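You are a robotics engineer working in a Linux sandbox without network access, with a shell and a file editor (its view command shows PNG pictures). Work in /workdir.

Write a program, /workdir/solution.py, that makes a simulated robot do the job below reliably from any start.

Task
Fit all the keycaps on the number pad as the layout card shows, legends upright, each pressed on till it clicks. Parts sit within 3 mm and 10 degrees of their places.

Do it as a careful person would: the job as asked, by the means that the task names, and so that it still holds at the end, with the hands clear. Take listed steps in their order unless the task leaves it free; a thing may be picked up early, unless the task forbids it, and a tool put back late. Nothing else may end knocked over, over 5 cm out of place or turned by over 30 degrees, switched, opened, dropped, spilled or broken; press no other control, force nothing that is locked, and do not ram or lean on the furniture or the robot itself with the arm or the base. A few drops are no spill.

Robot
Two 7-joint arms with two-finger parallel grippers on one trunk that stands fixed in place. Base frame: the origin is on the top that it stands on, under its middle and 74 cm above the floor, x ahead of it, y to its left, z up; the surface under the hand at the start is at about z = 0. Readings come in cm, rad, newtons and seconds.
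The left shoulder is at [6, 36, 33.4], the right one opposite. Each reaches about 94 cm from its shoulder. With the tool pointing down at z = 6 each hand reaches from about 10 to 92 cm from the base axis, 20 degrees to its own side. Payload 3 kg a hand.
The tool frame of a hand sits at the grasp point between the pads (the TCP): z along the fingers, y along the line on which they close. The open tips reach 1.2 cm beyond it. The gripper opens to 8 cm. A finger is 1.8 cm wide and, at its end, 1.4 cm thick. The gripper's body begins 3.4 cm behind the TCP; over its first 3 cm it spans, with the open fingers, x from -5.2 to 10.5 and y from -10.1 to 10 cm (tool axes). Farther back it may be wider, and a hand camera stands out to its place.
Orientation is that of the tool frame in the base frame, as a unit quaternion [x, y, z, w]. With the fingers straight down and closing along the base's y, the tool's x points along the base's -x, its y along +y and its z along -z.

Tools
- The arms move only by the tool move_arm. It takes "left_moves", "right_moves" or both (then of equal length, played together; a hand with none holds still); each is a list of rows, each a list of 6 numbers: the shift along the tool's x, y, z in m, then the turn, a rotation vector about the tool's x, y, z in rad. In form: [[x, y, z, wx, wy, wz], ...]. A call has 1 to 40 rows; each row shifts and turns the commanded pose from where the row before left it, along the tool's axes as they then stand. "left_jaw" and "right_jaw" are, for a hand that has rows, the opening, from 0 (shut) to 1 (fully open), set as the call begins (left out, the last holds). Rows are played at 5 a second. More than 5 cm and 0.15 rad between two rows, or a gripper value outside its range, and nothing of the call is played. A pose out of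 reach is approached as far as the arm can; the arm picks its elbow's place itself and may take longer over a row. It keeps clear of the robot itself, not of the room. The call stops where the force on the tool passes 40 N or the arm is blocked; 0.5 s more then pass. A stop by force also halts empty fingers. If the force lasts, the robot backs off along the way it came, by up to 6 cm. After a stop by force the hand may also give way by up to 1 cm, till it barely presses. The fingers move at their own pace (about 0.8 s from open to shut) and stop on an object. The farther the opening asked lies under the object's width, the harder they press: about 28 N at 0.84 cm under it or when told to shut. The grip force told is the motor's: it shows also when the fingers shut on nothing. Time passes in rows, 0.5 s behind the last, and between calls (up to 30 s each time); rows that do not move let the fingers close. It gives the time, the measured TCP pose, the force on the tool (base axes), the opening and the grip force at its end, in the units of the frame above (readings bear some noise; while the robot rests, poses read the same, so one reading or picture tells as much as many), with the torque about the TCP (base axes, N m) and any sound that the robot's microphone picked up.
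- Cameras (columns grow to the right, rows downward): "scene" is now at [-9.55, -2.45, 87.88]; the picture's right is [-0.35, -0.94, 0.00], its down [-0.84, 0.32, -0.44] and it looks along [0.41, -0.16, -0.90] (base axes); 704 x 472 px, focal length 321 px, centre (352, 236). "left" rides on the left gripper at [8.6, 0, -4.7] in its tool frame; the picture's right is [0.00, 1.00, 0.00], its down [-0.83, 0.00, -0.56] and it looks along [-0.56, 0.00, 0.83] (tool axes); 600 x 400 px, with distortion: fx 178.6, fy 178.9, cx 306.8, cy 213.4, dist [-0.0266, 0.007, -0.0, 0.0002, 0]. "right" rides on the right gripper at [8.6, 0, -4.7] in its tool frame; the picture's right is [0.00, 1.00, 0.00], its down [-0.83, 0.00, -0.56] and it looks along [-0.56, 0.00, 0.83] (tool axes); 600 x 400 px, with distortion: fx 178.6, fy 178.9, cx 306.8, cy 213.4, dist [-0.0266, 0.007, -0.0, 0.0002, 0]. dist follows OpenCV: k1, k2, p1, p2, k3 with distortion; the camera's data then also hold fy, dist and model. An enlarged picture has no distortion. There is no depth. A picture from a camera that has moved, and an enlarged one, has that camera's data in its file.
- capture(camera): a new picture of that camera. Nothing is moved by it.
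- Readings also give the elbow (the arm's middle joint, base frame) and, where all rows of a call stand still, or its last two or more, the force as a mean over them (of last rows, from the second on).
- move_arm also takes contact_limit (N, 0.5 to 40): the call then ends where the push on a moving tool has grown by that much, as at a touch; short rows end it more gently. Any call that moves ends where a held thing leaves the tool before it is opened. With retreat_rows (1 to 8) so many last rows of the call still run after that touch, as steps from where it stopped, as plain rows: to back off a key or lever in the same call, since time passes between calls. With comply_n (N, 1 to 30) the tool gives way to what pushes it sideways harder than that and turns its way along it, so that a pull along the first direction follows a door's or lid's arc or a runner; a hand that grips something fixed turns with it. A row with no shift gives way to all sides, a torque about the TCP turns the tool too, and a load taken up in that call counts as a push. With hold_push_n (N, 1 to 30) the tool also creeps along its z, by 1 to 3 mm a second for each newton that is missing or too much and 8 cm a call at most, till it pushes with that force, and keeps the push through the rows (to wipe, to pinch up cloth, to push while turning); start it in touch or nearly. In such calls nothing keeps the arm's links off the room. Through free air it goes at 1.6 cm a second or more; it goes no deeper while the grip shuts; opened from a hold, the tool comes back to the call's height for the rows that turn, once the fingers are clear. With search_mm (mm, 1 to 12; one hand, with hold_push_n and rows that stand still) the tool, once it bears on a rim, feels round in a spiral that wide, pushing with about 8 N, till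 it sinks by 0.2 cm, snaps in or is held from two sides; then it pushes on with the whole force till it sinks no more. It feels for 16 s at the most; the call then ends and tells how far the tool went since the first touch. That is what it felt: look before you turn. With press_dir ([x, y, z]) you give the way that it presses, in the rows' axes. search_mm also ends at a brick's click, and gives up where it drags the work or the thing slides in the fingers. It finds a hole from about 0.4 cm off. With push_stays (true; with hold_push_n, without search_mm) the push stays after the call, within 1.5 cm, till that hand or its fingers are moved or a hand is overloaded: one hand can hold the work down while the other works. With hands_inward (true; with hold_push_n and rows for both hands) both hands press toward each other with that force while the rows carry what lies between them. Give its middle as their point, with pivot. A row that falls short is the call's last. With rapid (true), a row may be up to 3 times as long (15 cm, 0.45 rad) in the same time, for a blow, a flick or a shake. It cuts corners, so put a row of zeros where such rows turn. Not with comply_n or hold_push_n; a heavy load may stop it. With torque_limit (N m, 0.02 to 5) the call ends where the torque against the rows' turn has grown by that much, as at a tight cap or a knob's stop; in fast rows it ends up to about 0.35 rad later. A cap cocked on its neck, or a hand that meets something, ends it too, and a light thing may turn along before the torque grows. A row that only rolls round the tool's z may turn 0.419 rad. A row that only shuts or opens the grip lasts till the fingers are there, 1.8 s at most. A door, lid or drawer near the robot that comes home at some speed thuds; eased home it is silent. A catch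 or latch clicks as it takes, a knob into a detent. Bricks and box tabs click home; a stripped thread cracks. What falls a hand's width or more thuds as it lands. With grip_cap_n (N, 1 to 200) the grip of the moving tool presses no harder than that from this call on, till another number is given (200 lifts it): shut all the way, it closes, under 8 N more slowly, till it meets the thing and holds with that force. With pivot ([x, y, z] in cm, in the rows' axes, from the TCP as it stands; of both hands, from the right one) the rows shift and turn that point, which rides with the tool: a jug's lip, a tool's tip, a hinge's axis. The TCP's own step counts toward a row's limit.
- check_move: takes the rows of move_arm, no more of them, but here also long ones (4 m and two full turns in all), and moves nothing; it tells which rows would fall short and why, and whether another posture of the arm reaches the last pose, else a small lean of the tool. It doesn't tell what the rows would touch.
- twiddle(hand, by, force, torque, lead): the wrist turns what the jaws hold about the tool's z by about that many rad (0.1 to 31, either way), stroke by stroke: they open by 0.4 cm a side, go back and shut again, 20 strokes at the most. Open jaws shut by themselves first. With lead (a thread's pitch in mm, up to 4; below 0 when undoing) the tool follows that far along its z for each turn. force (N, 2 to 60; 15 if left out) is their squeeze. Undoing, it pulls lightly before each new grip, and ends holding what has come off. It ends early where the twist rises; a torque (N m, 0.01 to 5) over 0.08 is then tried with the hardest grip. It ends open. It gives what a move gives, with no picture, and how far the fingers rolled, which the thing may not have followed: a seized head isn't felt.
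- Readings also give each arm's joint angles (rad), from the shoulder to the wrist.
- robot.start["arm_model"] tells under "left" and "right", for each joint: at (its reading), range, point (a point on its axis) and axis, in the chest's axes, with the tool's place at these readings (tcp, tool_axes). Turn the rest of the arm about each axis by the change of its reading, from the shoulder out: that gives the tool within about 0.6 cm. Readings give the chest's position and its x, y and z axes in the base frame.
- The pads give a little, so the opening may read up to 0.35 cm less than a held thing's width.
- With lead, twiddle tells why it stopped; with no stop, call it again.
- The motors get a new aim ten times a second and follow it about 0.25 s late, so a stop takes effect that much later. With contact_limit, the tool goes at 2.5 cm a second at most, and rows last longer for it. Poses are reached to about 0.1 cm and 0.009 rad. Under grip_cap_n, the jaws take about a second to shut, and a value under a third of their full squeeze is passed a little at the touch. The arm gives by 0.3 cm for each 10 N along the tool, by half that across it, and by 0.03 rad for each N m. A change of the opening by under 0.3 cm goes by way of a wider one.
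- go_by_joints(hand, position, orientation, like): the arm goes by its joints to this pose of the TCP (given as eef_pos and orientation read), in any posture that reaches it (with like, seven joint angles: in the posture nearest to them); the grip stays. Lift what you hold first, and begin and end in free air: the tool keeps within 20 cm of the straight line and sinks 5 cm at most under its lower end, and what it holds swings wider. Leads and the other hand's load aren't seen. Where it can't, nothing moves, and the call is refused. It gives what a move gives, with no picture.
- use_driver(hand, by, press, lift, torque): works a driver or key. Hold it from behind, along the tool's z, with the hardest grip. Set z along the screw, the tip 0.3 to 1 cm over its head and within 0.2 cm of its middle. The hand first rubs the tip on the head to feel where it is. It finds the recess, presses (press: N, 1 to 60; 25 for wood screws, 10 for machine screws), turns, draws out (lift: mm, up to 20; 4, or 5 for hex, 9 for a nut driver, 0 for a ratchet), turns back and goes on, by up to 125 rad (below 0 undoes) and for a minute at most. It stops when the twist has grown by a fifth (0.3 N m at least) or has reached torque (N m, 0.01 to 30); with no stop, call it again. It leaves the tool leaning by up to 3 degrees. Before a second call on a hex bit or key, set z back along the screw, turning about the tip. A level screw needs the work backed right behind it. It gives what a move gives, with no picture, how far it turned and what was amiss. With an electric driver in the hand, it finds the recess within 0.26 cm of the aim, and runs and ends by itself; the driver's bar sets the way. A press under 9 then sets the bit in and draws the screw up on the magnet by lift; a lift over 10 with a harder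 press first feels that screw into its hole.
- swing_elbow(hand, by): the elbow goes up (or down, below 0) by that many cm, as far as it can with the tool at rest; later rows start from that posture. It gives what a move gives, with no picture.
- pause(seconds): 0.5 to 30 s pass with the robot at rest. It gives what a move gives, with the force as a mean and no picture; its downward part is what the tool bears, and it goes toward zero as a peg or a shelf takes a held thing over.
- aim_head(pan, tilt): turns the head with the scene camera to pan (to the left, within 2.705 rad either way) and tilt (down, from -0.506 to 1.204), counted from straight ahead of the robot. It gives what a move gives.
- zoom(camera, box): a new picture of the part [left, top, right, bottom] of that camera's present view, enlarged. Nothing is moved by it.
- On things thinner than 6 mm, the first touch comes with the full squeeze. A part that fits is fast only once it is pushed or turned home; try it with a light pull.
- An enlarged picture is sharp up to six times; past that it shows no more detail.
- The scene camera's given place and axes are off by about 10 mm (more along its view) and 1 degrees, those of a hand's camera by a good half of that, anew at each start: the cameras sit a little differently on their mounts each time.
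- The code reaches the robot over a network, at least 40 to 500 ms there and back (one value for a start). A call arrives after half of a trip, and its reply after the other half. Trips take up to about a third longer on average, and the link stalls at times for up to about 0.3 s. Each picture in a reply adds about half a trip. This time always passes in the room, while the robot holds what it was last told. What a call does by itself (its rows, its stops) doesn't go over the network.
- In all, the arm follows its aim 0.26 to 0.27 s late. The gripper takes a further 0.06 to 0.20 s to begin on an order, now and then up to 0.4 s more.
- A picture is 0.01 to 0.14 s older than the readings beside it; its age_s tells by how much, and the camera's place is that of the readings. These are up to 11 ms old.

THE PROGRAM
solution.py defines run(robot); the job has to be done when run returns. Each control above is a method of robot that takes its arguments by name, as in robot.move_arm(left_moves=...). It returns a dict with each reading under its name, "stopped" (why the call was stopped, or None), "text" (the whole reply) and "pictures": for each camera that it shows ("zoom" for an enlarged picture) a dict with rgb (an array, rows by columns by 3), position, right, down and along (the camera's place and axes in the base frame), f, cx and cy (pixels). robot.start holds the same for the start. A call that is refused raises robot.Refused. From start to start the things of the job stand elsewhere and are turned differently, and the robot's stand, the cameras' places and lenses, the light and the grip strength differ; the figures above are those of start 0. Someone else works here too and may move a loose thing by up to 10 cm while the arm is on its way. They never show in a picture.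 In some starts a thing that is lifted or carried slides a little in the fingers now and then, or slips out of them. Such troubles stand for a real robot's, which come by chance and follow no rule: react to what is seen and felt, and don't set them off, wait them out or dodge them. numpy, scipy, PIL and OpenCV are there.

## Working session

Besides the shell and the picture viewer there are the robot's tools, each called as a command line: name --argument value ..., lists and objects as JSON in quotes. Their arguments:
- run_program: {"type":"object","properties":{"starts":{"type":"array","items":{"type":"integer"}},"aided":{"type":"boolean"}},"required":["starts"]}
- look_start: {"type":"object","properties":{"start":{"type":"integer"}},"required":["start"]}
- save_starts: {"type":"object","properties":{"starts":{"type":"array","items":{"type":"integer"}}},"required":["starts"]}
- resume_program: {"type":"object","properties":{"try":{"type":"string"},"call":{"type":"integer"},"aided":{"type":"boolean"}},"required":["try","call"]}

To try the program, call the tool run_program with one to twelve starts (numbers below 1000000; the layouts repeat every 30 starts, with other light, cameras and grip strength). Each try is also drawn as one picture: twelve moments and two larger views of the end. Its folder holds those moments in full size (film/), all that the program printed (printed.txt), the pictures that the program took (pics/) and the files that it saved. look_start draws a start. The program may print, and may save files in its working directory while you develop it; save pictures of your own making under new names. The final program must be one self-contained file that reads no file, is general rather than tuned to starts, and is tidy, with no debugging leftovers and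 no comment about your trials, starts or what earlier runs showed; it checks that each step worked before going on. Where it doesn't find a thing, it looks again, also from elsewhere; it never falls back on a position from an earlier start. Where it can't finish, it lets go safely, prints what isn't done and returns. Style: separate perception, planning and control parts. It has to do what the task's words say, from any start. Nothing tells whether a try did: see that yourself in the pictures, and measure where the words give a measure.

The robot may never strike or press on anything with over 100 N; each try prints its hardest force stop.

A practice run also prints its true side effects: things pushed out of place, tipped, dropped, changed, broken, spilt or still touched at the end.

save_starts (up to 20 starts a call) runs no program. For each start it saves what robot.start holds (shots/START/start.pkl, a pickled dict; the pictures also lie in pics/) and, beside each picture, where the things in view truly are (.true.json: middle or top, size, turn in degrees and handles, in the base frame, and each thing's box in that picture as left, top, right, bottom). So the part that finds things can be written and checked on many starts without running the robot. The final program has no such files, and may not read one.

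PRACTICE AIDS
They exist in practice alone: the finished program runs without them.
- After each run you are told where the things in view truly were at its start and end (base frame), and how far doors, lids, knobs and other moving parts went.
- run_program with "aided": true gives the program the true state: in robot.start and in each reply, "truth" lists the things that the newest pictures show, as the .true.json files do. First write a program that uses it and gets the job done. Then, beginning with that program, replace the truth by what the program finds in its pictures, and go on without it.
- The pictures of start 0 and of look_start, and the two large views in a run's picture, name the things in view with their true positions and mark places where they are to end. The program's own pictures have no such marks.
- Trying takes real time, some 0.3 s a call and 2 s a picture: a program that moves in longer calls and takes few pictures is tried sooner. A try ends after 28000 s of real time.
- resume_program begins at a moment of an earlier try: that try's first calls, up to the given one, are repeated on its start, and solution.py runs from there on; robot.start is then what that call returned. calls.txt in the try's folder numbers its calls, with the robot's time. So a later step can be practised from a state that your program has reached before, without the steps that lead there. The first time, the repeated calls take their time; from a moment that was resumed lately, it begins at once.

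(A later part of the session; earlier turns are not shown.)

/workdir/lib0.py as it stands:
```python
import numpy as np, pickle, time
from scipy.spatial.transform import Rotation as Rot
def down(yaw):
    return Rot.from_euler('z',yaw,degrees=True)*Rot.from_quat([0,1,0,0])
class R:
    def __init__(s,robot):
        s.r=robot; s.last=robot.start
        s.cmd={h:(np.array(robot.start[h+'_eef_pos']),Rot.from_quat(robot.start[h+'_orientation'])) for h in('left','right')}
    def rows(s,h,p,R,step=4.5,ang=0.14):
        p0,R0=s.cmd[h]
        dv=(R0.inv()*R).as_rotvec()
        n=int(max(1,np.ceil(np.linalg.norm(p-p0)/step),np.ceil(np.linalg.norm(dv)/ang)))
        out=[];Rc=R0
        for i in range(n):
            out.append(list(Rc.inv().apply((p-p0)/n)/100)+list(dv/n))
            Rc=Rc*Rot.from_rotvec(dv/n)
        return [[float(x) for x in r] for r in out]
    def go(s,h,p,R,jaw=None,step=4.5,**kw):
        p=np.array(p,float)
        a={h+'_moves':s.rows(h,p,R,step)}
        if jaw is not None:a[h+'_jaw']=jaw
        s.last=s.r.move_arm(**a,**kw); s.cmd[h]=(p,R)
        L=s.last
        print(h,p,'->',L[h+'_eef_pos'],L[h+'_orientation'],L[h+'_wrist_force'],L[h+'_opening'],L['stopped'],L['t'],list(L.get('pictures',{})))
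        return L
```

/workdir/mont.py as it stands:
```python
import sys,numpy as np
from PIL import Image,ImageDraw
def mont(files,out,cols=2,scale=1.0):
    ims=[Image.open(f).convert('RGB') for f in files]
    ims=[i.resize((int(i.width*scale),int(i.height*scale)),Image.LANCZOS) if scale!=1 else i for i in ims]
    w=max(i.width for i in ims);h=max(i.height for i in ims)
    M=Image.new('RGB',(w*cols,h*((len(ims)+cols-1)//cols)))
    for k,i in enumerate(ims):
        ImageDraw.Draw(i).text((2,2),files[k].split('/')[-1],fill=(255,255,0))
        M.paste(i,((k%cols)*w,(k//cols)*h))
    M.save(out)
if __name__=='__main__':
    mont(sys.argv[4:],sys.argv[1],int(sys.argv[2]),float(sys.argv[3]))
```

View /workdir/pics/m.png

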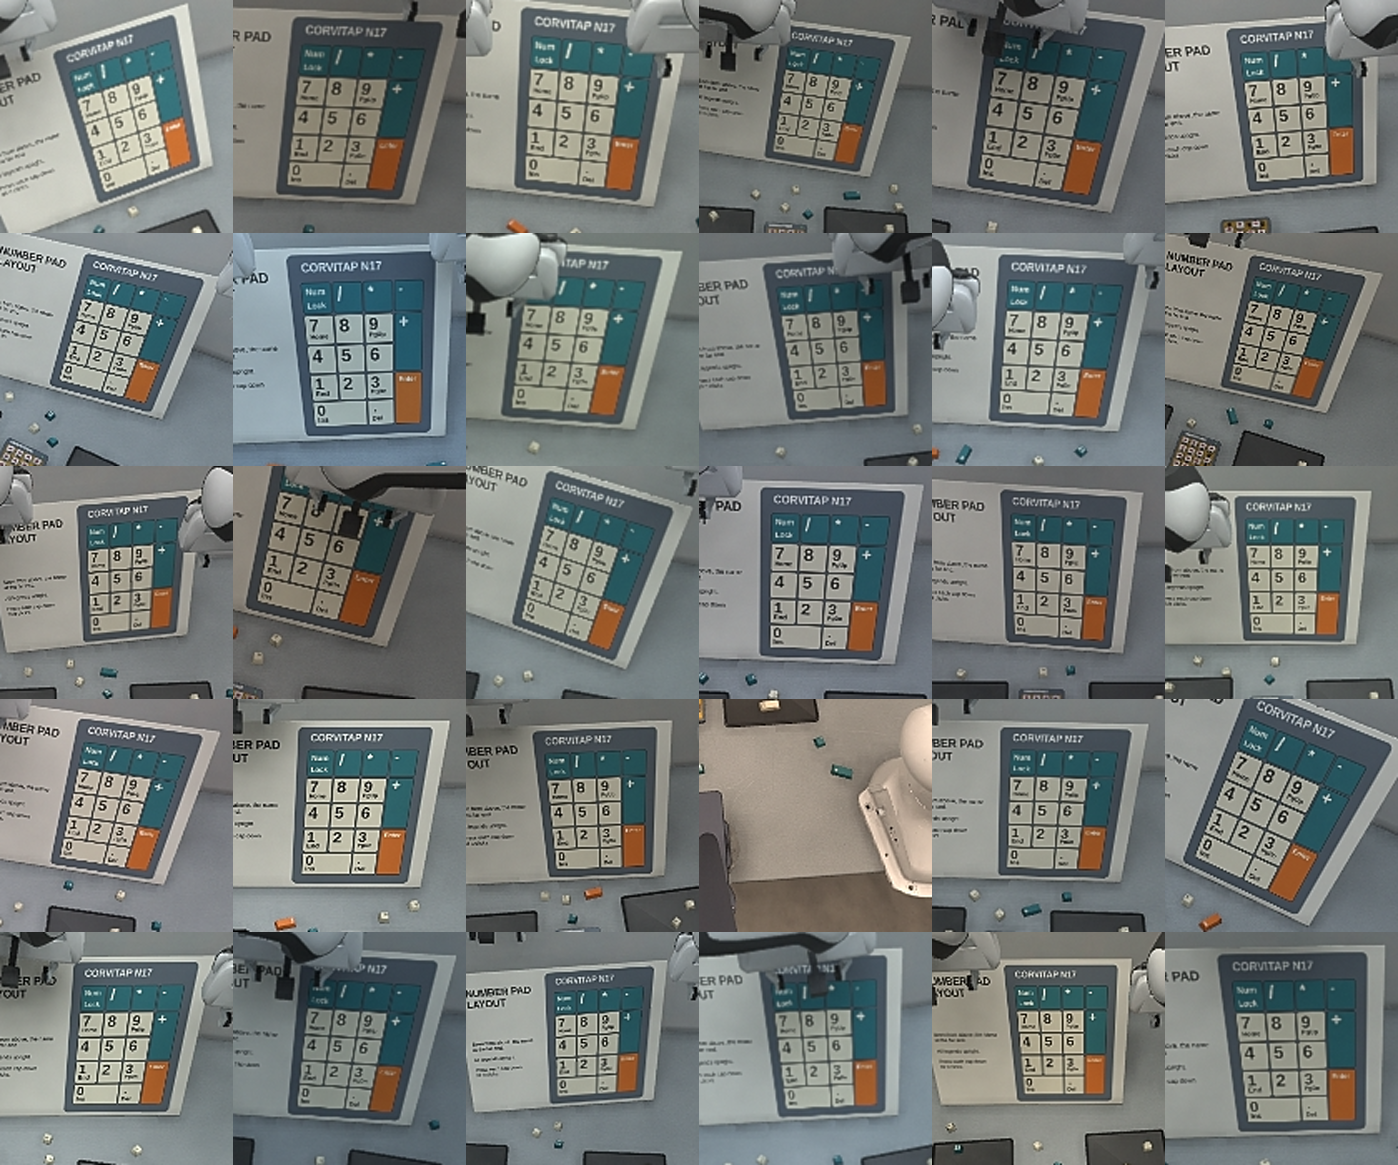

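run_program --starts '[1]'

```text
start 1: the program ran to its end; ended at 118 s after 94 calls; force stops 0; side effects: none; picture: runs/005_start1/film.png
truly, at the start (base frame, cm): number pad middle [27.8, 3.5, 1.1], turned -90.0 degrees; num lock keycap middle [16.2, 23.0, 0.6], turned 180.0 degrees; slash keycap middle [11.3, 6.8, 0.6], turned -29.0 degrees; star keycap middle [42.4, -7.9, 0.6], turned 83.0 degrees; minus keycap middle [38.9, -0.9, 0.6], turned 103.0 degrees; seven keycap middle [32.1, -19.5, 1.0], turned 179.0 degrees; eight keycap middle [43.0, 12.8, 0.6], turned 95.0 degrees; nine keycap middle [33.4, 12.6, 1.0], turned -59.0 degrees; plus keycap middle [32.6, -9.1, 1.0], turned -85.0 degrees; four keycap middle [35.0, -30.5, 0.6], turned -173.0 degrees; five keycap middle [15.6, 12.4, 0.6], turned -148.0 degrees; six keycap middle [38.3, 6.9, 0.6], turned -85.0 degrees; one keycap middle [7.6, 13.8, 0.6], turned -14.0 degrees; two keycap middle [14.8, -3.8, 0.6], turned -56.0 degrees; three keycap middle [43.9, 26.3, 0.6], turned 169.0 degrees; enter keycap middle [35.6, 17.1, 1.0], turned 110.0 degrees
truly, at the end (base frame, cm): number pad middle [27.8, 3.5, 1.1], turned -90.0 degrees; num lock keycap middle [16.2, 23.0, 0.6], turned 180.0 degrees; slash keycap middle [11.3, 6.8, 0.6], turned -29.0 degrees; star keycap middle [42.4, -7.9, 0.6], turned 83.0 degrees; minus keycap middle [38.9, -0.9, 0.6], turned 103.0 degrees; seven keycap middle [32.1, -19.5, 1.0], turned 179.0 degrees; eight keycap middle [43.0, 12.8, 0.6], turned 95.0 degrees; nine keycap middle [33.4, 12.6, 1.0], turned -59.0 degrees; plus keycap middle [32.6, -9.1, 1.0], turned -85.0 degrees; four keycap middle [35.0, -30.5, 0.6], turned -173.0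 degrees; six keycap middle [38.3, 6.9, 0.6], turned -85.0 degrees; one keycap middle [7.6, 13.8, 0.6], turned -14.0 degrees; two keycap middle [14.8, -3.8, 0.6], turned -56.0 degrees; three keycap middle [43.9, 26.3, 0.6], turned 169.0 degrees; enter keycap middle [35.6, 17.1, 1.0], turned 110.0 degrees; zero keycap middle [22.8, -13.2, 1.0], turned -94.0 degrees
.4, 0.2] 8.0 None 85.3 []
   still [20.04, 10.09, 12.21] [0.0, 1.0, 0.0, 0.001] [0.1, -0.2, 0.0] 86.6
left [20.2 10.  12. ] -> [20.18, 10.1, 12.15] [0.0, 1.0, 0.0, 0.001] [-1.2, -0.2, 0.1] 8.0 None 87.5 []
   still [20.18, 10.1, 12.15] [0.0, 1.0, 0.0, 0.001] [-0.7, -0.4, -0.5] 88.8
left [20.25 10.   12.  ] -> [20.26, 10.01, 12.13] [0.0, 1.0, 0.0, 0.001] [0.6, -0.7, -0.1] 8.0 None 89.6 []
   still [20.26, 10.01, 12.13] [0.0, 1.0, 0.0, 0.001] [0.2, 0.4, -0.2] 90.9
left [20.27 10.   12.  ] -> [20.26, 10.03, 12.01] [0.0, 1.0, 0.0, 0.001] [0.4, -0.2, 0.0] 8.0 None 91.7 []
   still [20.26, 10.03, 12.01] [0.0, 1.0, 0.0, 0.001] [0.4, -0.1, 0.4] 93.0
left [20.27 10.1  12.  ] -> [20.27, 10.12, 12.02] [0.001, 1.0, 0.0, 0.001] [0.8, -0.6, 0.1] 8.0 None 93.9 []
   still [20.27, 10.12, 12.02] [0.0, 1.0, 0.0, 0.001] [0.2, 0.8, 0.2] 95.1
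left [20.27 10.15 12.  ] -> [20.23, 10.1, 12.12] [0.001, 1.0, 0.0, 0.001] [0.4, -0.2, 0.5] 8.0 None 96.0 []
   still [20.24, 10.1, 12.12] [0.0, 1.0, 0.0, 0.001] [-0.9, -0.1, 0.7] 97.3
left [20.27 10.15 11.9 ] -> [20.15, 10.1, 12.0] [0.0, 1.0, 0.0, 0.001] [-0.1, 0.6, 1.3] 8.0 None 98.1 []
   still [20.15, 10.1, 12.0] [0.0, 1.0, 0.0, 0.001] [-0.2, 0.1, -0.1] 99.4
left [20.27 10.15 11.85] -> [20.16, 10.1, 11.92] [0.0, 1.0, 0.0, 0.001] [-0.1, 0.1, 0.1] 8.0 None 100.3 []
   still [20.16, 10.11, 11.92] [0.0, 1.0, 0.0, 0.001] [0.5, 0.8, -0.2] 101.5
left [20.22 10.15 11.85] -> [20.16, 10.11, 11.92] [0.0, 1.0, 0.0, 0.001] [0.3, 0.3, 0.1] 8.0 None 102.4 []
   still [20.16, 10.11, 11.92] [0.0, 1.0, 0.0, 0.001] [0.0, -0.2, 0.9] 103.7
left [20.22 10.1  11.85] -> [20.16, 10.11, 11.92] [0.0, 1.0, 0.0, 0.001] [-0.8, -0.6, -0.2] 8.0 None 104.5 []
   still [20.16, 10.11, 11.92] [0.0, 1.0, 0.0, 0.001] [0.3, 0.5, -0.6] 105.8
left [20.22 10.1  11.85] -> [20.16, 10.11, 11.92] [0.0, 1.0, 0.0, 0.001] [0.1, 0.8, -0.1] 8.0 None 106.6 []
   still [20.16, 10.11, 11.92] [0.0, 1.0, 0.0, 0.001] [0.1, 0.9, -0.1] 108.3
left [20.22 10.1  11.85] -> [20.16, 10.11, 11.92] [0.0, 1.0, 0.0, 0.001] [-0.1, 0.2, -1.0] 3.98 None 109.8 []
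   still [20.16, 10.11, 11.92] [0.0, 1.0, 0.0, 0.001] [0.2, -0.5, -0.1] 111.4
left [20.22 10.1  11.85] -> [20.16, 10.11, 11.92] [0.0, 1.0, 0.0, 0.001] [-0.6, 0.6, -1.0] 2.01 None 112.7 []
   still [20.16, 10.11, 11.92] [0.0, 1.0, 0.0, 0.001] [-0.6, -0.5, 0.7] 114.4
left [20.22 10.1  11.85] -> [20.16, 10.11, 11.92] [0.0, 1.0, 0.0, 0.001] [-0.2, 0.6, 0.3] 0.01 None 115.8 []
   still [20.16, 10.11, 11.92] [0.0, 1.0, 0.0, 0.001] [1.0, 0.2, -0.2] 117.5
```

View /workdir/shots/21/pics/000_scene.png

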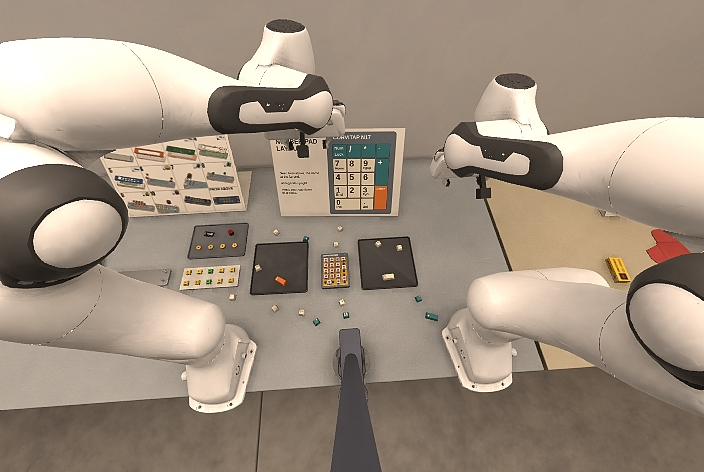

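```bash
cd /workdir; cat runs/005_start1/printed.txt | cut -c1-150 | head -75; ls runs/005_start1; python3 mont.py pics/m.png 3 0.85 $(ls runs/005_start1/pics/*zoom.png | head -9);  python3 mont.py pics/m2.png 3 0.85 $(ls runs/005_start1/pics/*zoom.png | tail -n +10)
```

```text
left [30.   3.5 20. ] -> [29.81, 3.4, 20.11] [0.0, 1.0, 0.001, 0.001] [-0.1, 0.6, 0.1] 8.0 None 2.4 []
   still [29.85, 3.41, 20.11] [0.0, 1.0, 0.0, 0.0] [-0.4, -0.3, 1.0] 3.7
   still [29.85, 3.41, 20.11] [0.0, 1.0, 0.0, 0.0] [-0.5, 0.0, 0.4] 5.0
   still [29.85, 3.41, 20.11] [0.0, 1.0, 0.0, 0.0] [-0.2, 0.7, -0.2] 6.2
left [32.8  3.5 10. ] -> [32.62, 3.42, 10.34] [0.0, 1.0, 0.001, -0.001] [-0.3, -0.2, 0.7] 8.0 None 7.5 []
   still [32.59, 3.42, 10.31] [0.0, 1.0, 0.0, 0.0] [-0.5, 0.0, 0.2] 8.7
   pause [32.59, 3.43, 10.31] [0.0, 1.0, 0.0, 0.0] 10.4
left [31.33553391  7.03553391 10.        ] -> [31.48, 7.02, 10.09] [-0.383, 0.924, -0.002, 0.001] [-0.3, -0.1, -0.2] 8.0 None 12.4 []
   still [31.47, 7.01, 10.08] [-0.381, 0.925, -0.002, 0.001] [0.5, -0.3, 0.8] 13.7
   pause [31.48, 7.01, 10.08] [-0.381, 0.925, -0.002, 0.001] 15.3
left [27.8  8.5 10. ] -> [27.85, 8.48, 9.97] [0.707, -0.707, 0.001, -0.001] [0.4, -0.3, 0.8] 8.0 None 20.1 []
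   still [27.85, 8.48, 9.96] [0.707, -0.707, 0.001, -0.001] [-0.7, -1.2, 0.5] 21.4
   pause [27.84, 8.48, 9.96] [0.707, -0.707, 0.001, -0.001] 23.0
left [31.33553391 -0.03553391 10.        ] -> [31.3, -0.07, 9.91] [0.383, 0.924, -0.002, 0.0] [0.6, 0.7, -0.5] 8.0 None 27.6 []
   still [31.33, -0.05, 9.93] [0.382, 0.924, -0.001, 0.0] [-0.7, 1.0, 0.3] 28.8
   pause [31.33, -0.05, 9.93] [0.382, 0.924, -0.001, 0.0] 30.5
left [27.8 -1.5 10. ] -> [27.75, -1.45, 10.03] [0.707, 0.707, 0.001, 0.0] [-0.5, -0.2, 0.6] 8.0 None 32.6 []
   still [27.77, -1.43, 10.03] [0.707, 0.707, 0.001, 0.0] [0.0, -0.9, -0.6] 33.9
   pause [27.78, -1.43, 10.03] [0.707, 0.707, 0.001, 0.0] 35.5
left [27.8 -4.5  6. ] -> [27.9, -4.44, 6.05] [0.707, 0.707, 0.002, -0.001] [-0.3, 0.0, -1.2] 8.0 None 36.7 []
   still [27.92, -4.42, 6.08] [0.707, 0.707, 0.001, 0.0] [-0.1, -0.1, 0.0] 38.0
   pause [27.92, -4.42, 6.07] [0.707, 0.707, 0.001, 0.0] 39.6
left [35.8  3.5  6. ] -> [35.78, 3.48, 6.04] [0.001, 1.0, -0.003, -0.002] [-0.4, -0.2, 0.2] 8.0 None 43.0 []
   still [35.78, 3.48, 6.04] [0.001, 1.0, -0.002, -0.002] [0.5, -0.6, -0.6] 44.3
   pause [35.78, 3.48, 6.04] [0.001, 1.0, -0.002, -0.002] 46.0
left [27.8  3.5  6. ] -> [27.68, 3.7, 5.87] [0.0, 1.0, 0.001, 0.001] [-0.2, -0.8, 0.5] 8.0 None 47.2 []
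   still [27.75, 3.66, 5.9] [0.0, 1.0, 0.001, -0.001] [-0.7, 0.5, -0.5] 48.5
   pause [27.75, 3.66, 5.9] [0.0, 1.0, 0.001, -0.001] 50.1
left [36.4  3.5 14. ] -> [36.35, 3.36, 13.76] [0.001, 1.0, 0.001, -0.002] [0.2, -0.2, 0.4] 8.0 None 51.5 []
   still [36.36, 3.38, 13.73] [0.0, 1.0, 0.001, -0.001] [0.2, -0.2, 0.6] 52.8
   pause [36.36, 3.38, 13.73] [0.0, 1.0, 0.001, -0.001] 54.4
left [38.3  6.9  5.2] -> [38.23, 7.0, 5.01] [0.001, 1.0, 0.0, -0.001] [0.7, 0.4, 0.1] 8.0 None 55.9 []
   pause [38.2, 7.0, 5.03] [0.0, 1.0, 0.001, -0.001] 57.5
left [38.3 -1.7  6. ] -> [38.22, -1.73, 6.15] [0.709, 0.705, 0.001, -0.001] [-0.4, 0.9, -0.6] 8.0 None 60.8 []
   pause [38.21, -1.7, 6.13] [0.708, 0.707, 0.001, -0.001] 62.4
left [38.3  6.9  5.2] -> [38.42, 6.7, 5.28] [0.708, 0.706, 0.0, 0.0] [0.1, 0.1, 0.2] 8.0 None 63.7 []
   pause [38.43, 6.66, 5.26] [0.708, 0.706, 0.001, -0.001] 65.4
left [38.3 11.9  5.2] -> [38.26, 11.7, 5.32] [0.708, 0.706, 0.0, 0.0] [-0.2, -0.4, 0.0] 8.0 None 66.7 []
   pause [38.29, 11.68, 5.31] [0.708, 0.707, 0.001, -0.001] 68.3
left [38.3  6.9  5.2] -> [38.3, 6.98, 5.33] [0.379, 0.925, 0.0, -0.002] [-0.1, 0.4, 0.7] 8.0 None 70.4 []
   pause [38.28, 6.99, 5.32] [0.382, 0.924, 0.0, -0.002] 72.0
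left [38.3  6.9  5.2] -> [38.24, 6.97, 5.22] [-0.385, 0.923, -0.001, 0.0] [1.1, 0.2, -0.6] 8.0 None 75.3 []
   pause [38.2, 6.95, 5.2] [-0.383, 0.924, -0.001, 0.0] 76.9
left [38.3  6.9  5.2] -> [38.28, 6.9, 5.24] [0.708, -0.706, 0.001, -0.001] [0.1, -0.2, -0.4] 8.0 None 78.9 []
   pause [38.28, 6.91, 5.27] [-0.706, 0.708, -0.001, 0.001] 80.6
left [20. 10. 12.] -> [20.06, 10.1, 12.38] [0.003, 1.0, -0.001, 0.003] [-0.1, 0.2, 0.5] 8.0 None 84.5 []
left [20.1 10.  12. ] -> [20.04, 10.1, 12.21] [0.0, 1.0, 0.0, 0.001] [-0.4, -0.4, 0.2] 8.0 None 85.3 []
   still [20.04, 10.09, 12.21] [0.0, 1.0, 0.0, 0.001] [0.1, -0.2, 0.0] 86.6
left [20.2 10.  12. ] -> [20.18, 10.1, 12.15] [0.0, 1.0, 0.0, 0.001] [-1.2, -0.2, 0.1] 8.0 None 87.5 []
   still [20.18, 10.1, 12.15] [0.0, 1.0, 0.0, 0.001] [-0.7, -0.4, -0.5] 88.8
left [20.25 10.   12.  ] -> [20.26, 10.01, 12.13] [0.0, 1.0, 0.0, 0.001] [0.6, -0.7, -0.1] 8.0 None 89.6 []
   still [20.26, 10.01, 12.13] [0.0, 1.0, 0.0, 0.001] [0.2, 0.4, -0.2] 90.9
left [20.27 10.   12.  ] -> [20.26, 10.03, 12.01] [0.0, 1.0, 0.0, 0.001] [0.4, -0.2, 0.0] 8.0 None 91.7 []
   still [20.26, 10.03, 12.01] [0.0, 1.0, 0.0, 0.001] [0.4, -0.1, 0.4] 93.0
left [20.27 10.1  12.  ] -> [20.27, 10.12, 12.02] [0.001, 1.0, 0.0, 0.001] [0.8, -0.6, 0.1] 8.0 None 93.9 []
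   still [20.27, 10.12, 12.02] [0.0, 1.0, 0.0, 0.001] [0.2, 0.8, 0.2] 95.1
left [20.27 10.15 12.  ] -> [20.23, 10.1, 12.12] [0.001, 1.0, 0.0, 0.001] [0.4, -0.2, 0.5] 8.0 None 96.0 []
   still [20.24, 10.1, 12.12] [0.0, 1.0, 0.0, 0.001] [-0.9, -0.1, 0.7] 97.3
left [20.27 10.15 11.9 ] -> [20.15, 10.1, 12.0] [0.0, 1.0, 0.0, 0.001] [-0.1, 0.6, 1.3] 8.0 None 98.1 []
   still [20.15, 10.1, 12.0] [0.0, 1.0, 0.0, 0.001] [-0.2, 0.1, -0.1] 99.4
left [20.27 10.15 11.85] -> [20.16, 10.1, 11.92] [0.0, 1.0, 0.0, 0.001] [-0.1, 0.1, 0.1] 8.0 None 100.3 []
   still [20.16, 10.11, 11.92] [0.0, 1.0, 0.0, 0.001] [0.5, 0.8, -0.2] 101.5
left [20.22 10.15 11.85] -> [20.16, 10.11, 11.92] [0.0, 1.0, 0.0, 0.001] [0.3, 0.3, 0.1] 8.0 None 102.4 []
   still [20.16, 10.11, 11.92] [0.0, 1.0, 0.0, 0.001] [0.0, -0.2, 0.9] 103.7
left [20.22 10.1  11.85] -> [20.16, 10.11, 11.92] [0.0, 1.0, 0.0, 0.001] [-0.8, -0.6, -0.2] 8.0 None 104.5 []
   still [20.16, 10.11, 11.92] [0.0, 1.0, 0.0, 0.001] [0.3, 0.5, -0.6] 105.8
left [20.22 10.1  11.85] -> [20.16, 10.11, 11.92] [0.0, 1.0, 0.0, 0.001] [0.1, 0.8, -0.1] 8.0 None 106.6 []
   still [20.16, 10.11, 11.92] [0.0, 1.0, 0.0, 0.001] [0.1, 0.9, -0.1] 108.3
left [20.22 10.1  11.85] -> [20.16, 10.11, 11.92] [0.0, 1.0, 0.0, 0.001] [-0.1, 0.2, -1.0] 3.98 None 109.8 []
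   still [20.16, 10.11, 11.92] [0.0, 1.0, 0.0, 0.001] [0.2, -0.5, -0.1] 111.4
left [20.22 10.1  11.85] -> [20.16, 10.11, 11.92] [0.0, 1.0, 0.0, 0.001] [-0.6, 0.6, -1.0] 2.01 None 112.7 []
   still [20.16, 10.11, 11.92] [0.0, 1.0, 0.0, 0.001] [-0.6, -0.5, 0.7] 114.4
left [20.22 10.1  11.85] -> [20.16, 10.11, 11.92] [0.0, 1.0, 0.0, 0.001] [-0.2, 0.6, 0.3] 0.01 None 115.8 []
   still [20.16, 10.11, 11.92] [0.0, 1.0, 0.0, 0.001] [1.0, 0.2, -0.2] 117.5
calls.txt
data.pkl
film
film.png
pics
printed.txt
solution.py
```

View /workdir/pics/m.png

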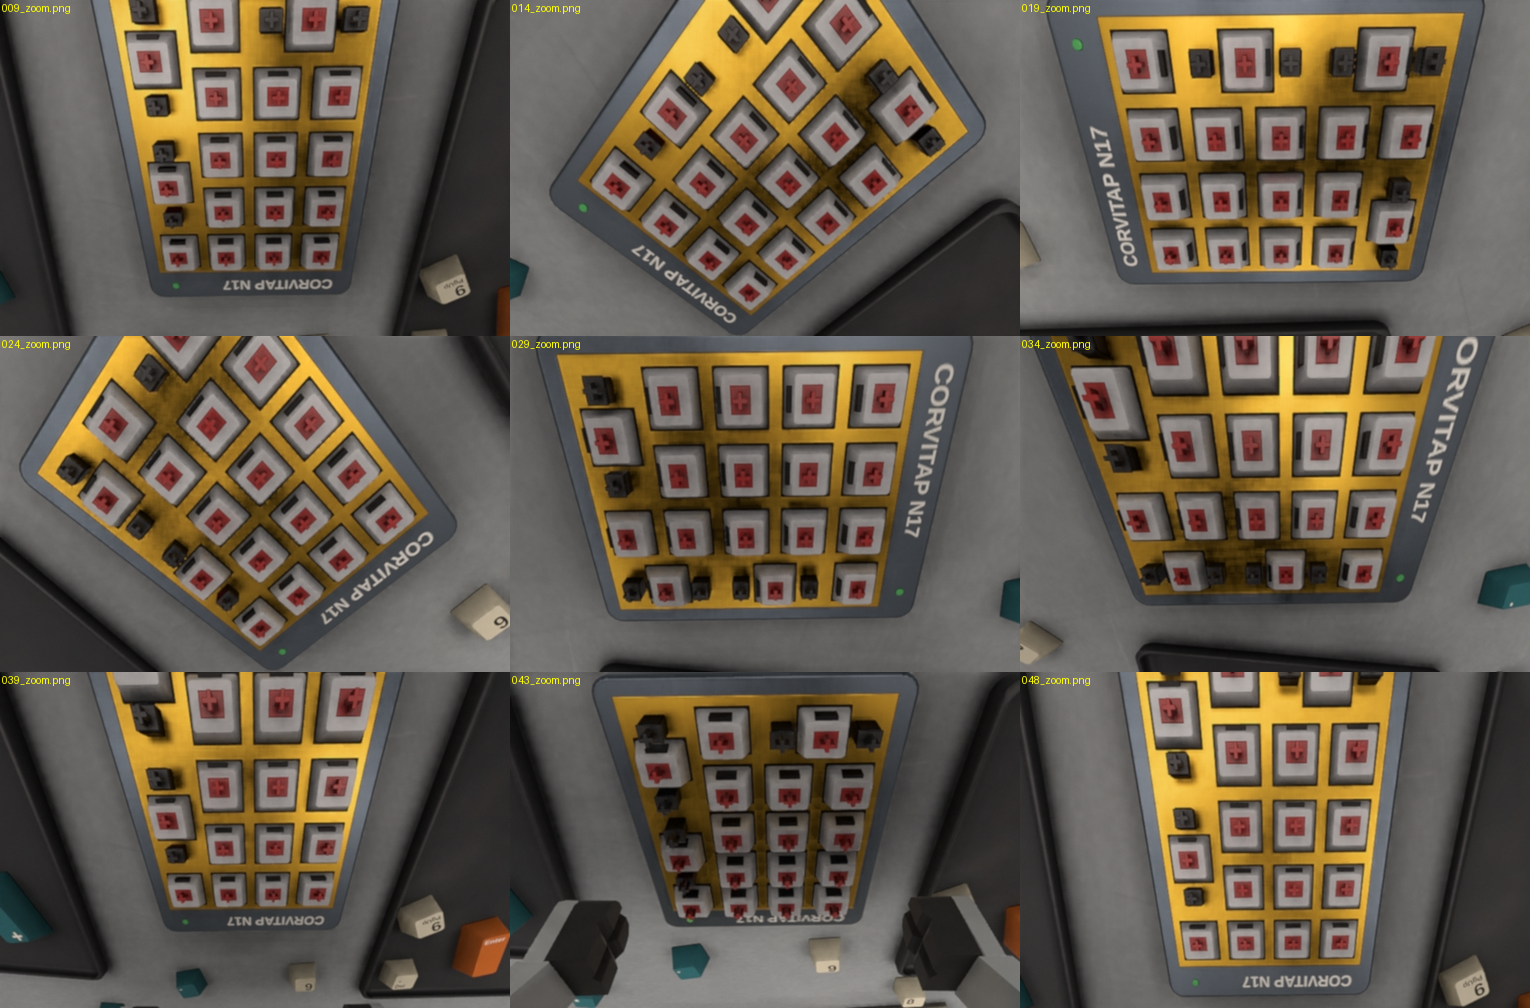

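View /workdir/pics/m2.png

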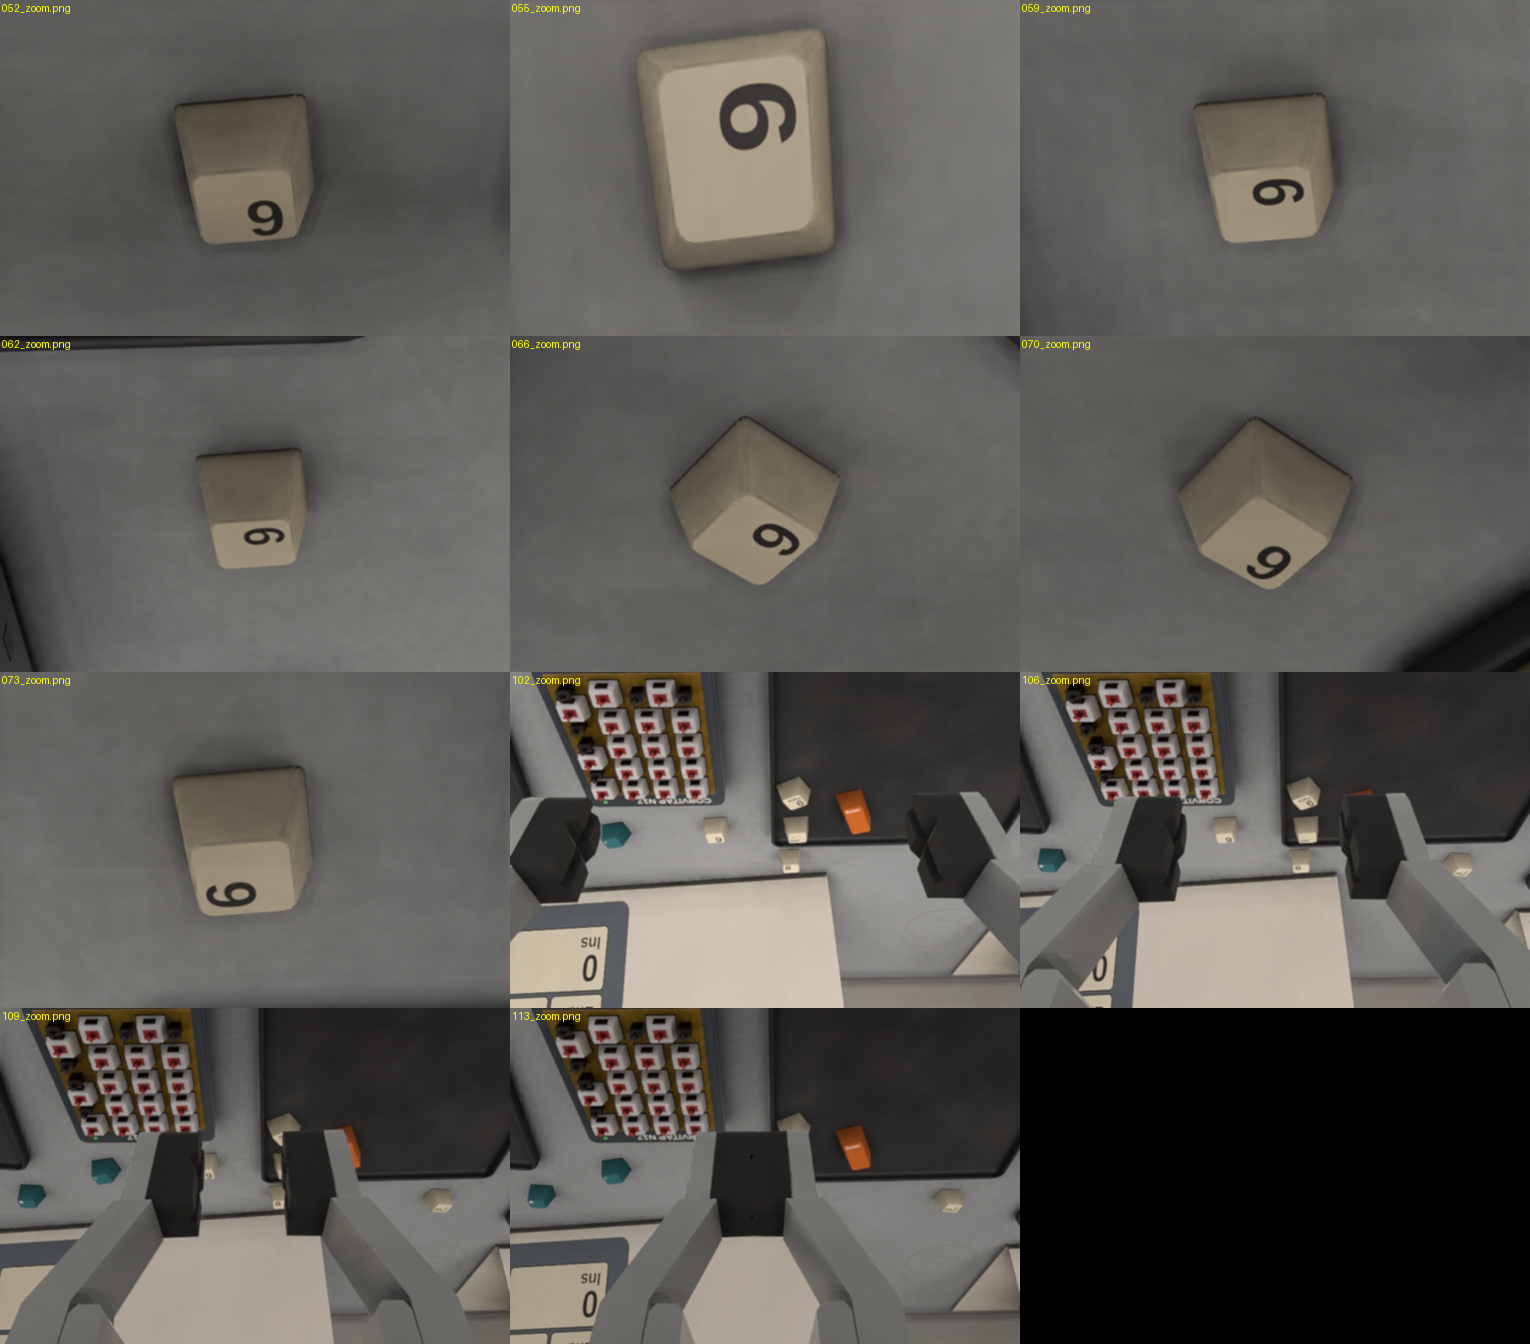

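```bash
cd /workdir; cat > geo1.py <<'EOF'
import pickle,numpy as np,cv2
from scipy.spatial.transform import Rotation as Rot
from scipy.optimize import least_squares
from PIL import Image
D=pickle.load(open('runs/005_start1/data.pkl','rb'))
U=1.905
keys=[(c,r) for r in range(4) for c in range(3)]+[(3,0),(3,1.5),(3,3.5),(.5,4),(2,4)]
K=np.array([[(c-1.5)*U,(2-r)*U] for c,r in keys])
def cam(p,x):
    R=np.array([p['right'],p['down'],p['along']]).T
    u,_,vt=np.linalg.svd(R);R=u@vt
    return p['position']+R@x[:3], R@Rot.from_rotvec(x[3:6]).as_matrix()
def proj(p,x,P):
    c,R=cam(p,x); q=(P-c)@R
    return q[...,:2]/q[...,2:]*p['f']*(1+(x[6] if len(x)>6 else 0))+[p['cx'],p['cy']]
def padw(pp,P):
    return Rot.from_euler('z',pp[2]).apply(P.reshape(-1,3)).reshape(P.shape)+[pp[0],pp[1],0]
if __name__=='__main__':
  for t,L,p in D:
    Rt=Rot.from_quat(L['left_orientation']); c,R=cam(p,np.zeros(6))
    print(t,p['f'],p['cx'],p['cy'],p['rgb'].shape,Rt.inv().apply(c-L['left_eef_pos']).round(3),(Rt.inv().as_matrix()@R).round(4).T.ravel())
  obs=[];led=[]
  for t,L,p in D:
    if t!='pad':continue
    im=p['rgb'].astype(float)+1
    red=(im[...,0]-np.maximum(im[...,1],im[...,2]))/im[...,0]
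    m=((red>.35)&(abs(im[...,1]-im[...,2])/im[...,0]<.15)).astype(np.uint8)
    n,l,st,c=cv2.connectedComponentsWithStats(cv2.morphologyEx(m,cv2.MORPH_CLOSE,np.ones((3,3))))
    ok=(st[:,4]>60)&(st[:,1]>0)&(st[:,4]<5000); c=c[ok]
    P=np.c_[K+[0,-.4],np.full(17,2.)]
    uv=proj(p,np.zeros(6),padw([27.8,3.5,-np.pi/2],P))
    for k in range(17):
        d=np.linalg.norm(c-uv[k],axis=1)
        if d.min()<22: obs.append((p,k,c[d.argmin()]))
    g=((im[...,1]-np.maximum(im[...,0],im[...,2]))/im[...,1]>.2).astype(np.uint8)
    n,l,st,c=cv2.connectedComponentsWithStats(g)
    if n>1 and st[1:,4].max()>15: led.append((p,c[1+st[1:,4].argmax()]))
  print(len(obs),len(led))
  def res(v):
    r=[proj(p,v[:6],padw(v[6:9],np.r_[K[k],v[9]]))-uv for p,k,uv in obs]
    r+=[3*(proj(p,v[:6],padw(v[6:9],v[10:13]))-uv) for p,uv in led]
    return np.concatenate(r)
  s=least_squares(res,np.r_[np.zeros(6),27.4,3.5,-np.pi/2,2,3.4,5.5,1.4],loss='soft_l1')
  print(s.x.round(4),np.std(s.fun),s.fun[-2*len(led):].round(1)/3)
  np.save('x1.npy',s.x)
EOF
python3 geo1.py
```

```text
pad 417.8 298.5 337.4 (396, 600, 3) [ 8.57  0.01 -4.81] [ 7.000e-04  1.000e+00 -1.100e-03 -8.277e-01 -0.000e+00 -5.612e-01
 -5.612e-01  1.400e-03  8.277e-01]
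pad 456.6 296.9 357.9 (396, 600, 3) [ 8.562e+00 -6.000e-03 -4.783e+00] [ 2.200e-03  1.000e+00 -2.800e-03 -8.265e-01  3.000e-04 -5.629e-01
 -5.629e-01  3.600e-03  8.265e-01]
pad 456.6 299.6 352.7 (396, 600, 3) [ 8.54e+00  6.00e-03 -4.83e+00] [ 8.000e-04  1.000e+00 -2.700e-03 -8.258e-01 -8.000e-04 -5.639e-01
 -5.639e-01  2.700e-03  8.258e-01]
pad 453.8 299.6 353.0 (396, 600, 3) [ 8.588  0.038 -4.827] [ 8.000e-04  1.000e+00 -2.000e-04 -8.286e-01  5.000e-04 -5.598e-01
 -5.598e-01  6.000e-04  8.286e-01]
pad 459.8 300.9 352.5 (396, 600, 3) [ 8.607e+00  7.000e-03 -4.808e+00] [ 3.000e-04  1.000e+00  1.100e-03 -8.277e-01  9.000e-04 -5.612e-01
 -5.612e-01 -8.000e-04  8.277e-01]
pad 277.5 306.3 339.2 (396, 600, 3) [ 8.627 -0.013 -4.798] [ 2.000e-04  1.000e+00  1.100e-03 -8.278e-01  8.000e-04 -5.610e-01
 -5.610e-01 -8.000e-04  8.278e-01]
pad 245.7 299.8 300.4 (396, 600, 3) [ 8.569 -0.016 -4.816] [ 1.600e-03  1.000e+00 -1.200e-03 -8.271e-01  6.000e-04 -5.621e-01
 -5.621e-01  1.900e-03  8.271e-01]
pad 387.8 306.4 121.8 (396, 600, 3) [ 8.57   0.06  -4.773] [ 7.000e-04  1.000e+00 -6.000e-04 -8.273e-01  3.000e-04 -5.618e-01
 -5.618e-01  9.000e-04  8.273e-01]
pad 436.5 298.4 499.2 (396, 600, 3) [ 8.59   0.03  -4.793] [ 9.000e-04  1.000e+00 -6.000e-04 -8.274e-01  4.000e-04 -5.617e-01
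 -5.617e-01  1.000e-03  8.274e-01]
cap 1050.6 310.5 25.8 (396, 600, 3) [ 8.56   0.01  -4.793] [ 6.000e-04  1.000e+00 -7.000e-04 -8.274e-01  1.000e-04 -5.617e-01
 -5.617e-01  9.000e-04  8.274e-01]
cap 1022.4 293.0 904.1 (396, 600, 3) [ 8.614e+00  8.000e-03 -4.796e+00] [ 8.000e-04  1.000e+00  1.200e-03 -8.279e-01  1.300e-03 -5.609e-01
 -5.609e-01 -6.000e-04  8.279e-01]
cap 1051.9 316.6 61.3 (396, 600, 3) [ 8.574e+00  6.000e-03 -4.816e+00] [ 2.500e-03  1.000e+00  1.200e-03 -8.278e-01  2.800e-03 -5.611e-01
 -5.611e-01  4.000e-04  8.278e-01]
cap 1041.0 304.8 -195.7 (396, 600, 3) [ 8.604 -0.012 -4.826] [ 1.000e-03  1.000e+00  1.200e-03 -8.279e-01  1.500e-03 -5.608e-01
 -5.608e-01 -4.000e-04  8.279e-01]
cap 1051.9 304.6 43.5 (396, 600, 3) [ 8.609  0.025 -4.818] [ 1.800e-03  1.000e+00  5.000e-04 -8.277e-01  1.700e-03 -5.612e-01
 -5.612e-01  5.000e-04  8.277e-01]
cap 1066.5 311.0 38.5 (396, 600, 3) [ 8.531  0.009 -4.803] [ 0.0021  1.     -0.0013 -0.8271  0.001  -0.5621 -0.5621  0.0023  0.8271]
cap 1066.5 304.6 44.3 (396, 600, 3) [ 8.55e+00  2.00e-03 -4.84e+00] [ 1.300e-03  1.000e+00 -1.700e-03 -8.265e-01  1.000e-04 -5.630e-01
 -5.630e-01  2.100e-03  8.265e-01]
fing 431.8 292.1 -16.1 (396, 600, 3) [ 8.6    0.05  -4.797] [ 1.000e-04  1.000e+00 -1.300e-03 -8.276e-01 -6.000e-04 -5.613e-01
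 -5.613e-01  1.100e-03  8.276e-01]
fing 431.8 292.1 -16.1 (396, 600, 3) [ 8.6    0.05  -4.797] [ 1.000e-04  1.000e+00 -1.300e-03 -8.276e-01 -6.000e-04 -5.613e-01
 -5.613e-01  1.100e-03  8.276e-01]
fing 431.8 292.1 -16.1 (396, 600, 3) [ 8.6    0.05  -4.797] [ 1.000e-04  1.000e+00 -1.200e-03 -8.276e-01 -6.000e-04 -5.613e-01
 -5.613e-01  1.100e-03  8.276e-01]
fing 431.8 292.1 -16.1 (396, 600, 3) [ 8.6    0.05  -4.797] [ 1.000e-04  1.000e+00 -1.200e-03 -8.276e-01 -6.000e-04 -5.613e-01
 -5.613e-01  1.100e-03  8.276e-01]
135 9
[ 2.43300e-01  8.25000e-01 -9.25400e-01  6.00000e-04 -3.20000e-03
  1.44000e-02  2.73926e+01  3.54150e+00 -1.57480e+00  3.95830e+00
  3.28350e+00  5.51680e+00  3.33790e+00] 0.652135485640036 [ 0.66666667  0.3         0.9         0.23333333 -0.23333333 -0.1
 -0.76666667  0.1         0.03333333  0.43333333  0.3         0.53333333
  0.26666667 -0.53333333  0.13333333 -0.9        -0.06666667 -0.46666667]
```

```bash
cd /workdir; cat > geo2.py <<'EOF'
from geo1 import *
x=np.load('x1.npy')
def rect(p,z,x0,x1,y0,y1,s):
    X,Y=np.meshgrid(np.arange(x0,x1,1/s)+.5/s,np.arange(y1,y0,-1/s)-.5/s)
    uv=proj(p,x[:6],padw(x[6:9],np.dstack([X,Y,X*0+z]))).astype(np.float32)
    return cv2.remap(p['rgb'],uv[...,0],uv[...,1],cv2.INTER_CUBIC)
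pads=[p for t,L,p in D if t=='pad']
ims=[rect(pads[i],3.338,-5,5,-6,7,70) for i in (4,2)]
for im in ims:
    for k in range(-5,6): cv2.line(im,(int((k+5)*70),0),(int((k+5)*70),12),(0,0,255),1)
    for k in range(-6,8): cv2.line(im,(0,int((7-k)*70)),(12,int((7-k)*70)),(0,0,255),1)
Image.fromarray(np.hstack(ims)).save('pics/m.png')
EOF
python3 geo2.py
```

```text
(no output)
```

View /workdir/pics/m.png

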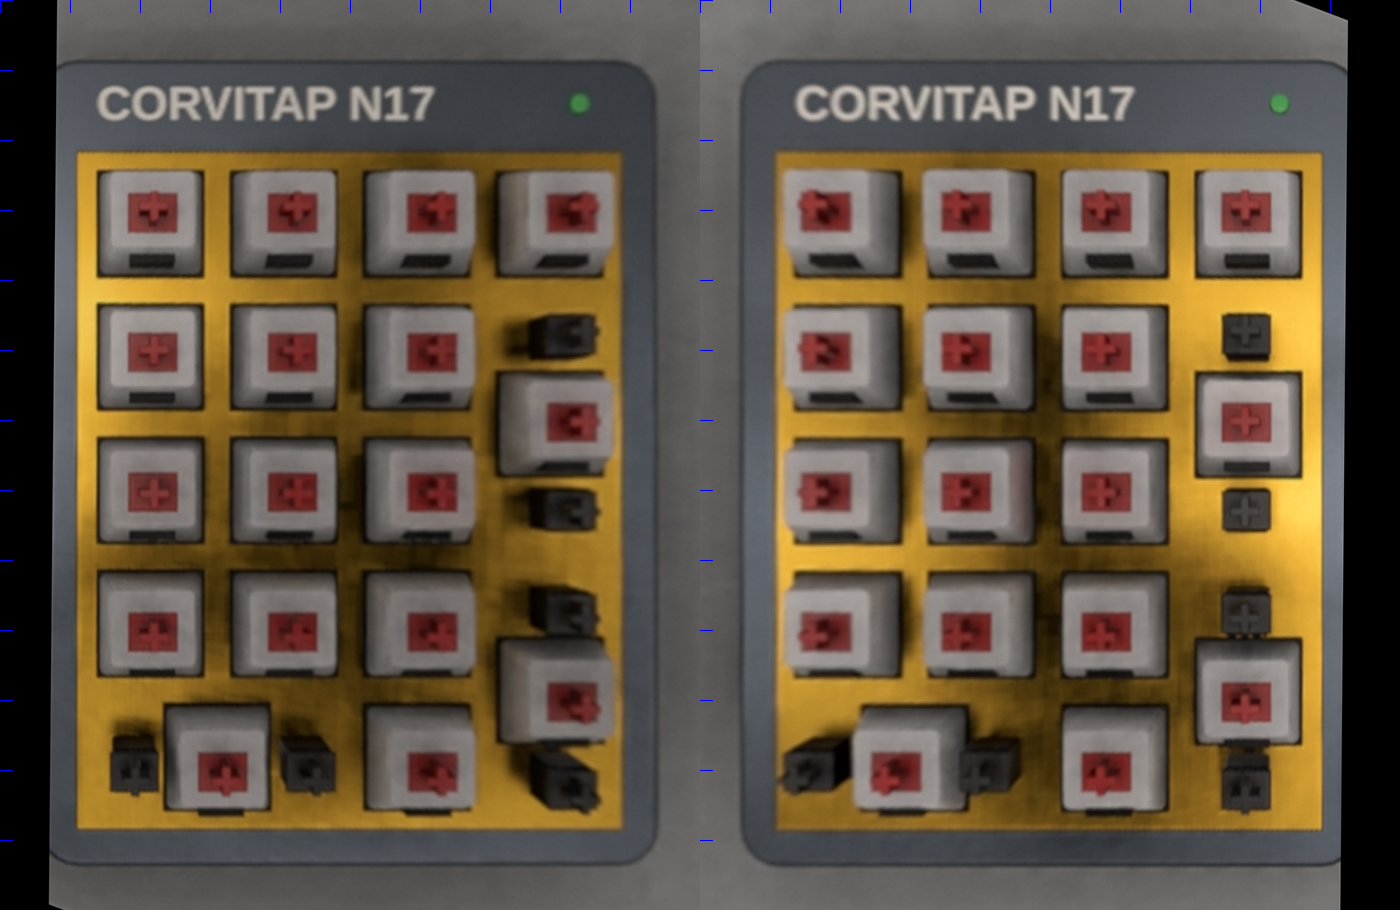

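```bash
cd /workdir; cat >> lib0.py <<'EOF'
    def show(s,h,tag=''):
        L=s.last; e=(Rot.from_quat(L[h+'_orientation'])*s.cmd[h][1].inv()).as_rotvec()
        extra=[l for l in L['text'].split('\n') if not any(l.startswith(k) for k in('t:','left','right','chest','head'))]
        print(tag,'cmd',s.cmd[h][0].round(2),'pos',L[h+'_eef_pos'],'rot',e.round(3),'F',L[h+'_wrist_force'],'open',L[h+'_opening'],L[h+'_gripper_force'],L['stopped'],L['t'],extra)
    def mv(s,h,p,R=None,jaw=None,step=4.5,still=0,tag='',**kw):
        p=np.array(p,float); R=s.cmd[h][1] if R is None else R
        a={h+'_moves':s.rows(h,p,R,step)+[[0]*6]*still}
        if jaw is not None:a[h+'_jaw']=jaw
        s.last=s.r.move_arm(**a,**kw); s.cmd[h]=(p,R); s.show(h,tag); return s.last
    def servo(s,h,p,R=None,tol=.04,n=8,gain=.7):
        p=np.array(p,float); s.mv(h,p,R)
        for i in range(n):
            e=p-s.last[h+'_eef_pos']
            if np.linalg.norm(e)<tol:break
            s.mv(h,s.cmd[h][0]+gain*e,tag='  servo')
    def dither(s,h,amp=.4,n=24):
        k=np.arange(n+1); a=amp*(1-k/n)*np.minimum(1,k/2)
        P=np.c_[a*np.cos(k*1.57),a*np.sin(k*1.57),a*np.cos(k*1.1+1)]
        s.last=s.r.move_arm(**{h+'_moves':[[float(x) for x in np.r_[d/100,0,0,0]] for d in np.diff(P,axis=0)]}); s.show(h,'  dither')
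    def hand(s,h):
        return s.r.zoom(camera=h,box=[247,210,367,290])
EOF
cat lib0.py > solution.py; cat >> solution.py <<'EOF'
def run(robot):
    r=R(robot); h='left'
    rng=np.random.default_rng(0)
    for i in range(6):
        p=np.array([28,3.5,7])+rng.uniform(-4,4,3)*[1,1,.3]
        r.mv(h,p,down(rng.uniform(-30,30)),tag='go')
        r.dither(h,[.3,.5,.8][i%3])
    for i in range(4):
        p=np.array([28,3.5,7])+rng.uniform(-4,4,3)*[1,1,.3]
        print('target',p)
        r.servo(h,p,down(rng.uniform(-30,30)),gain=[.5,1][i%2])
    r.mv(h,[38.3,6.9,5],down(5),jaw=.4)
    r.servo(h,[38.3,6.9,1.2+.75],tol=.07)
    r.hand(h)
    r.mv(h,r.cmd[h][0],jaw=0,still=6,grip_cap_n=15,tag='grip')
    r.hand(h)
    r.mv(h,[38.3,6.9,6]);r.hand(h)
    T=np.array([27.39,3.53-.9525,0])
    r.servo(h,T+[0,0,2.3+1.95+.2],down(0));r.hand(h)
    for i in range(16):
        r.mv(h,r.cmd[h][0]-[0,0,.1],still=2,tag='press')
        if i%4==3:r.hand(h)
        if r.last[h+'_wrist_force'][2]>25:break
    r.mv(h,r.cmd[h][0],jaw=.35,still=4,tag='open')
    r.mv(h,r.cmd[h][0]+[0,0,2]);r.hand(h)
    robot.zoom(camera='left',box=[240,170,370,260])
EOF
```

```text
(no output)
```

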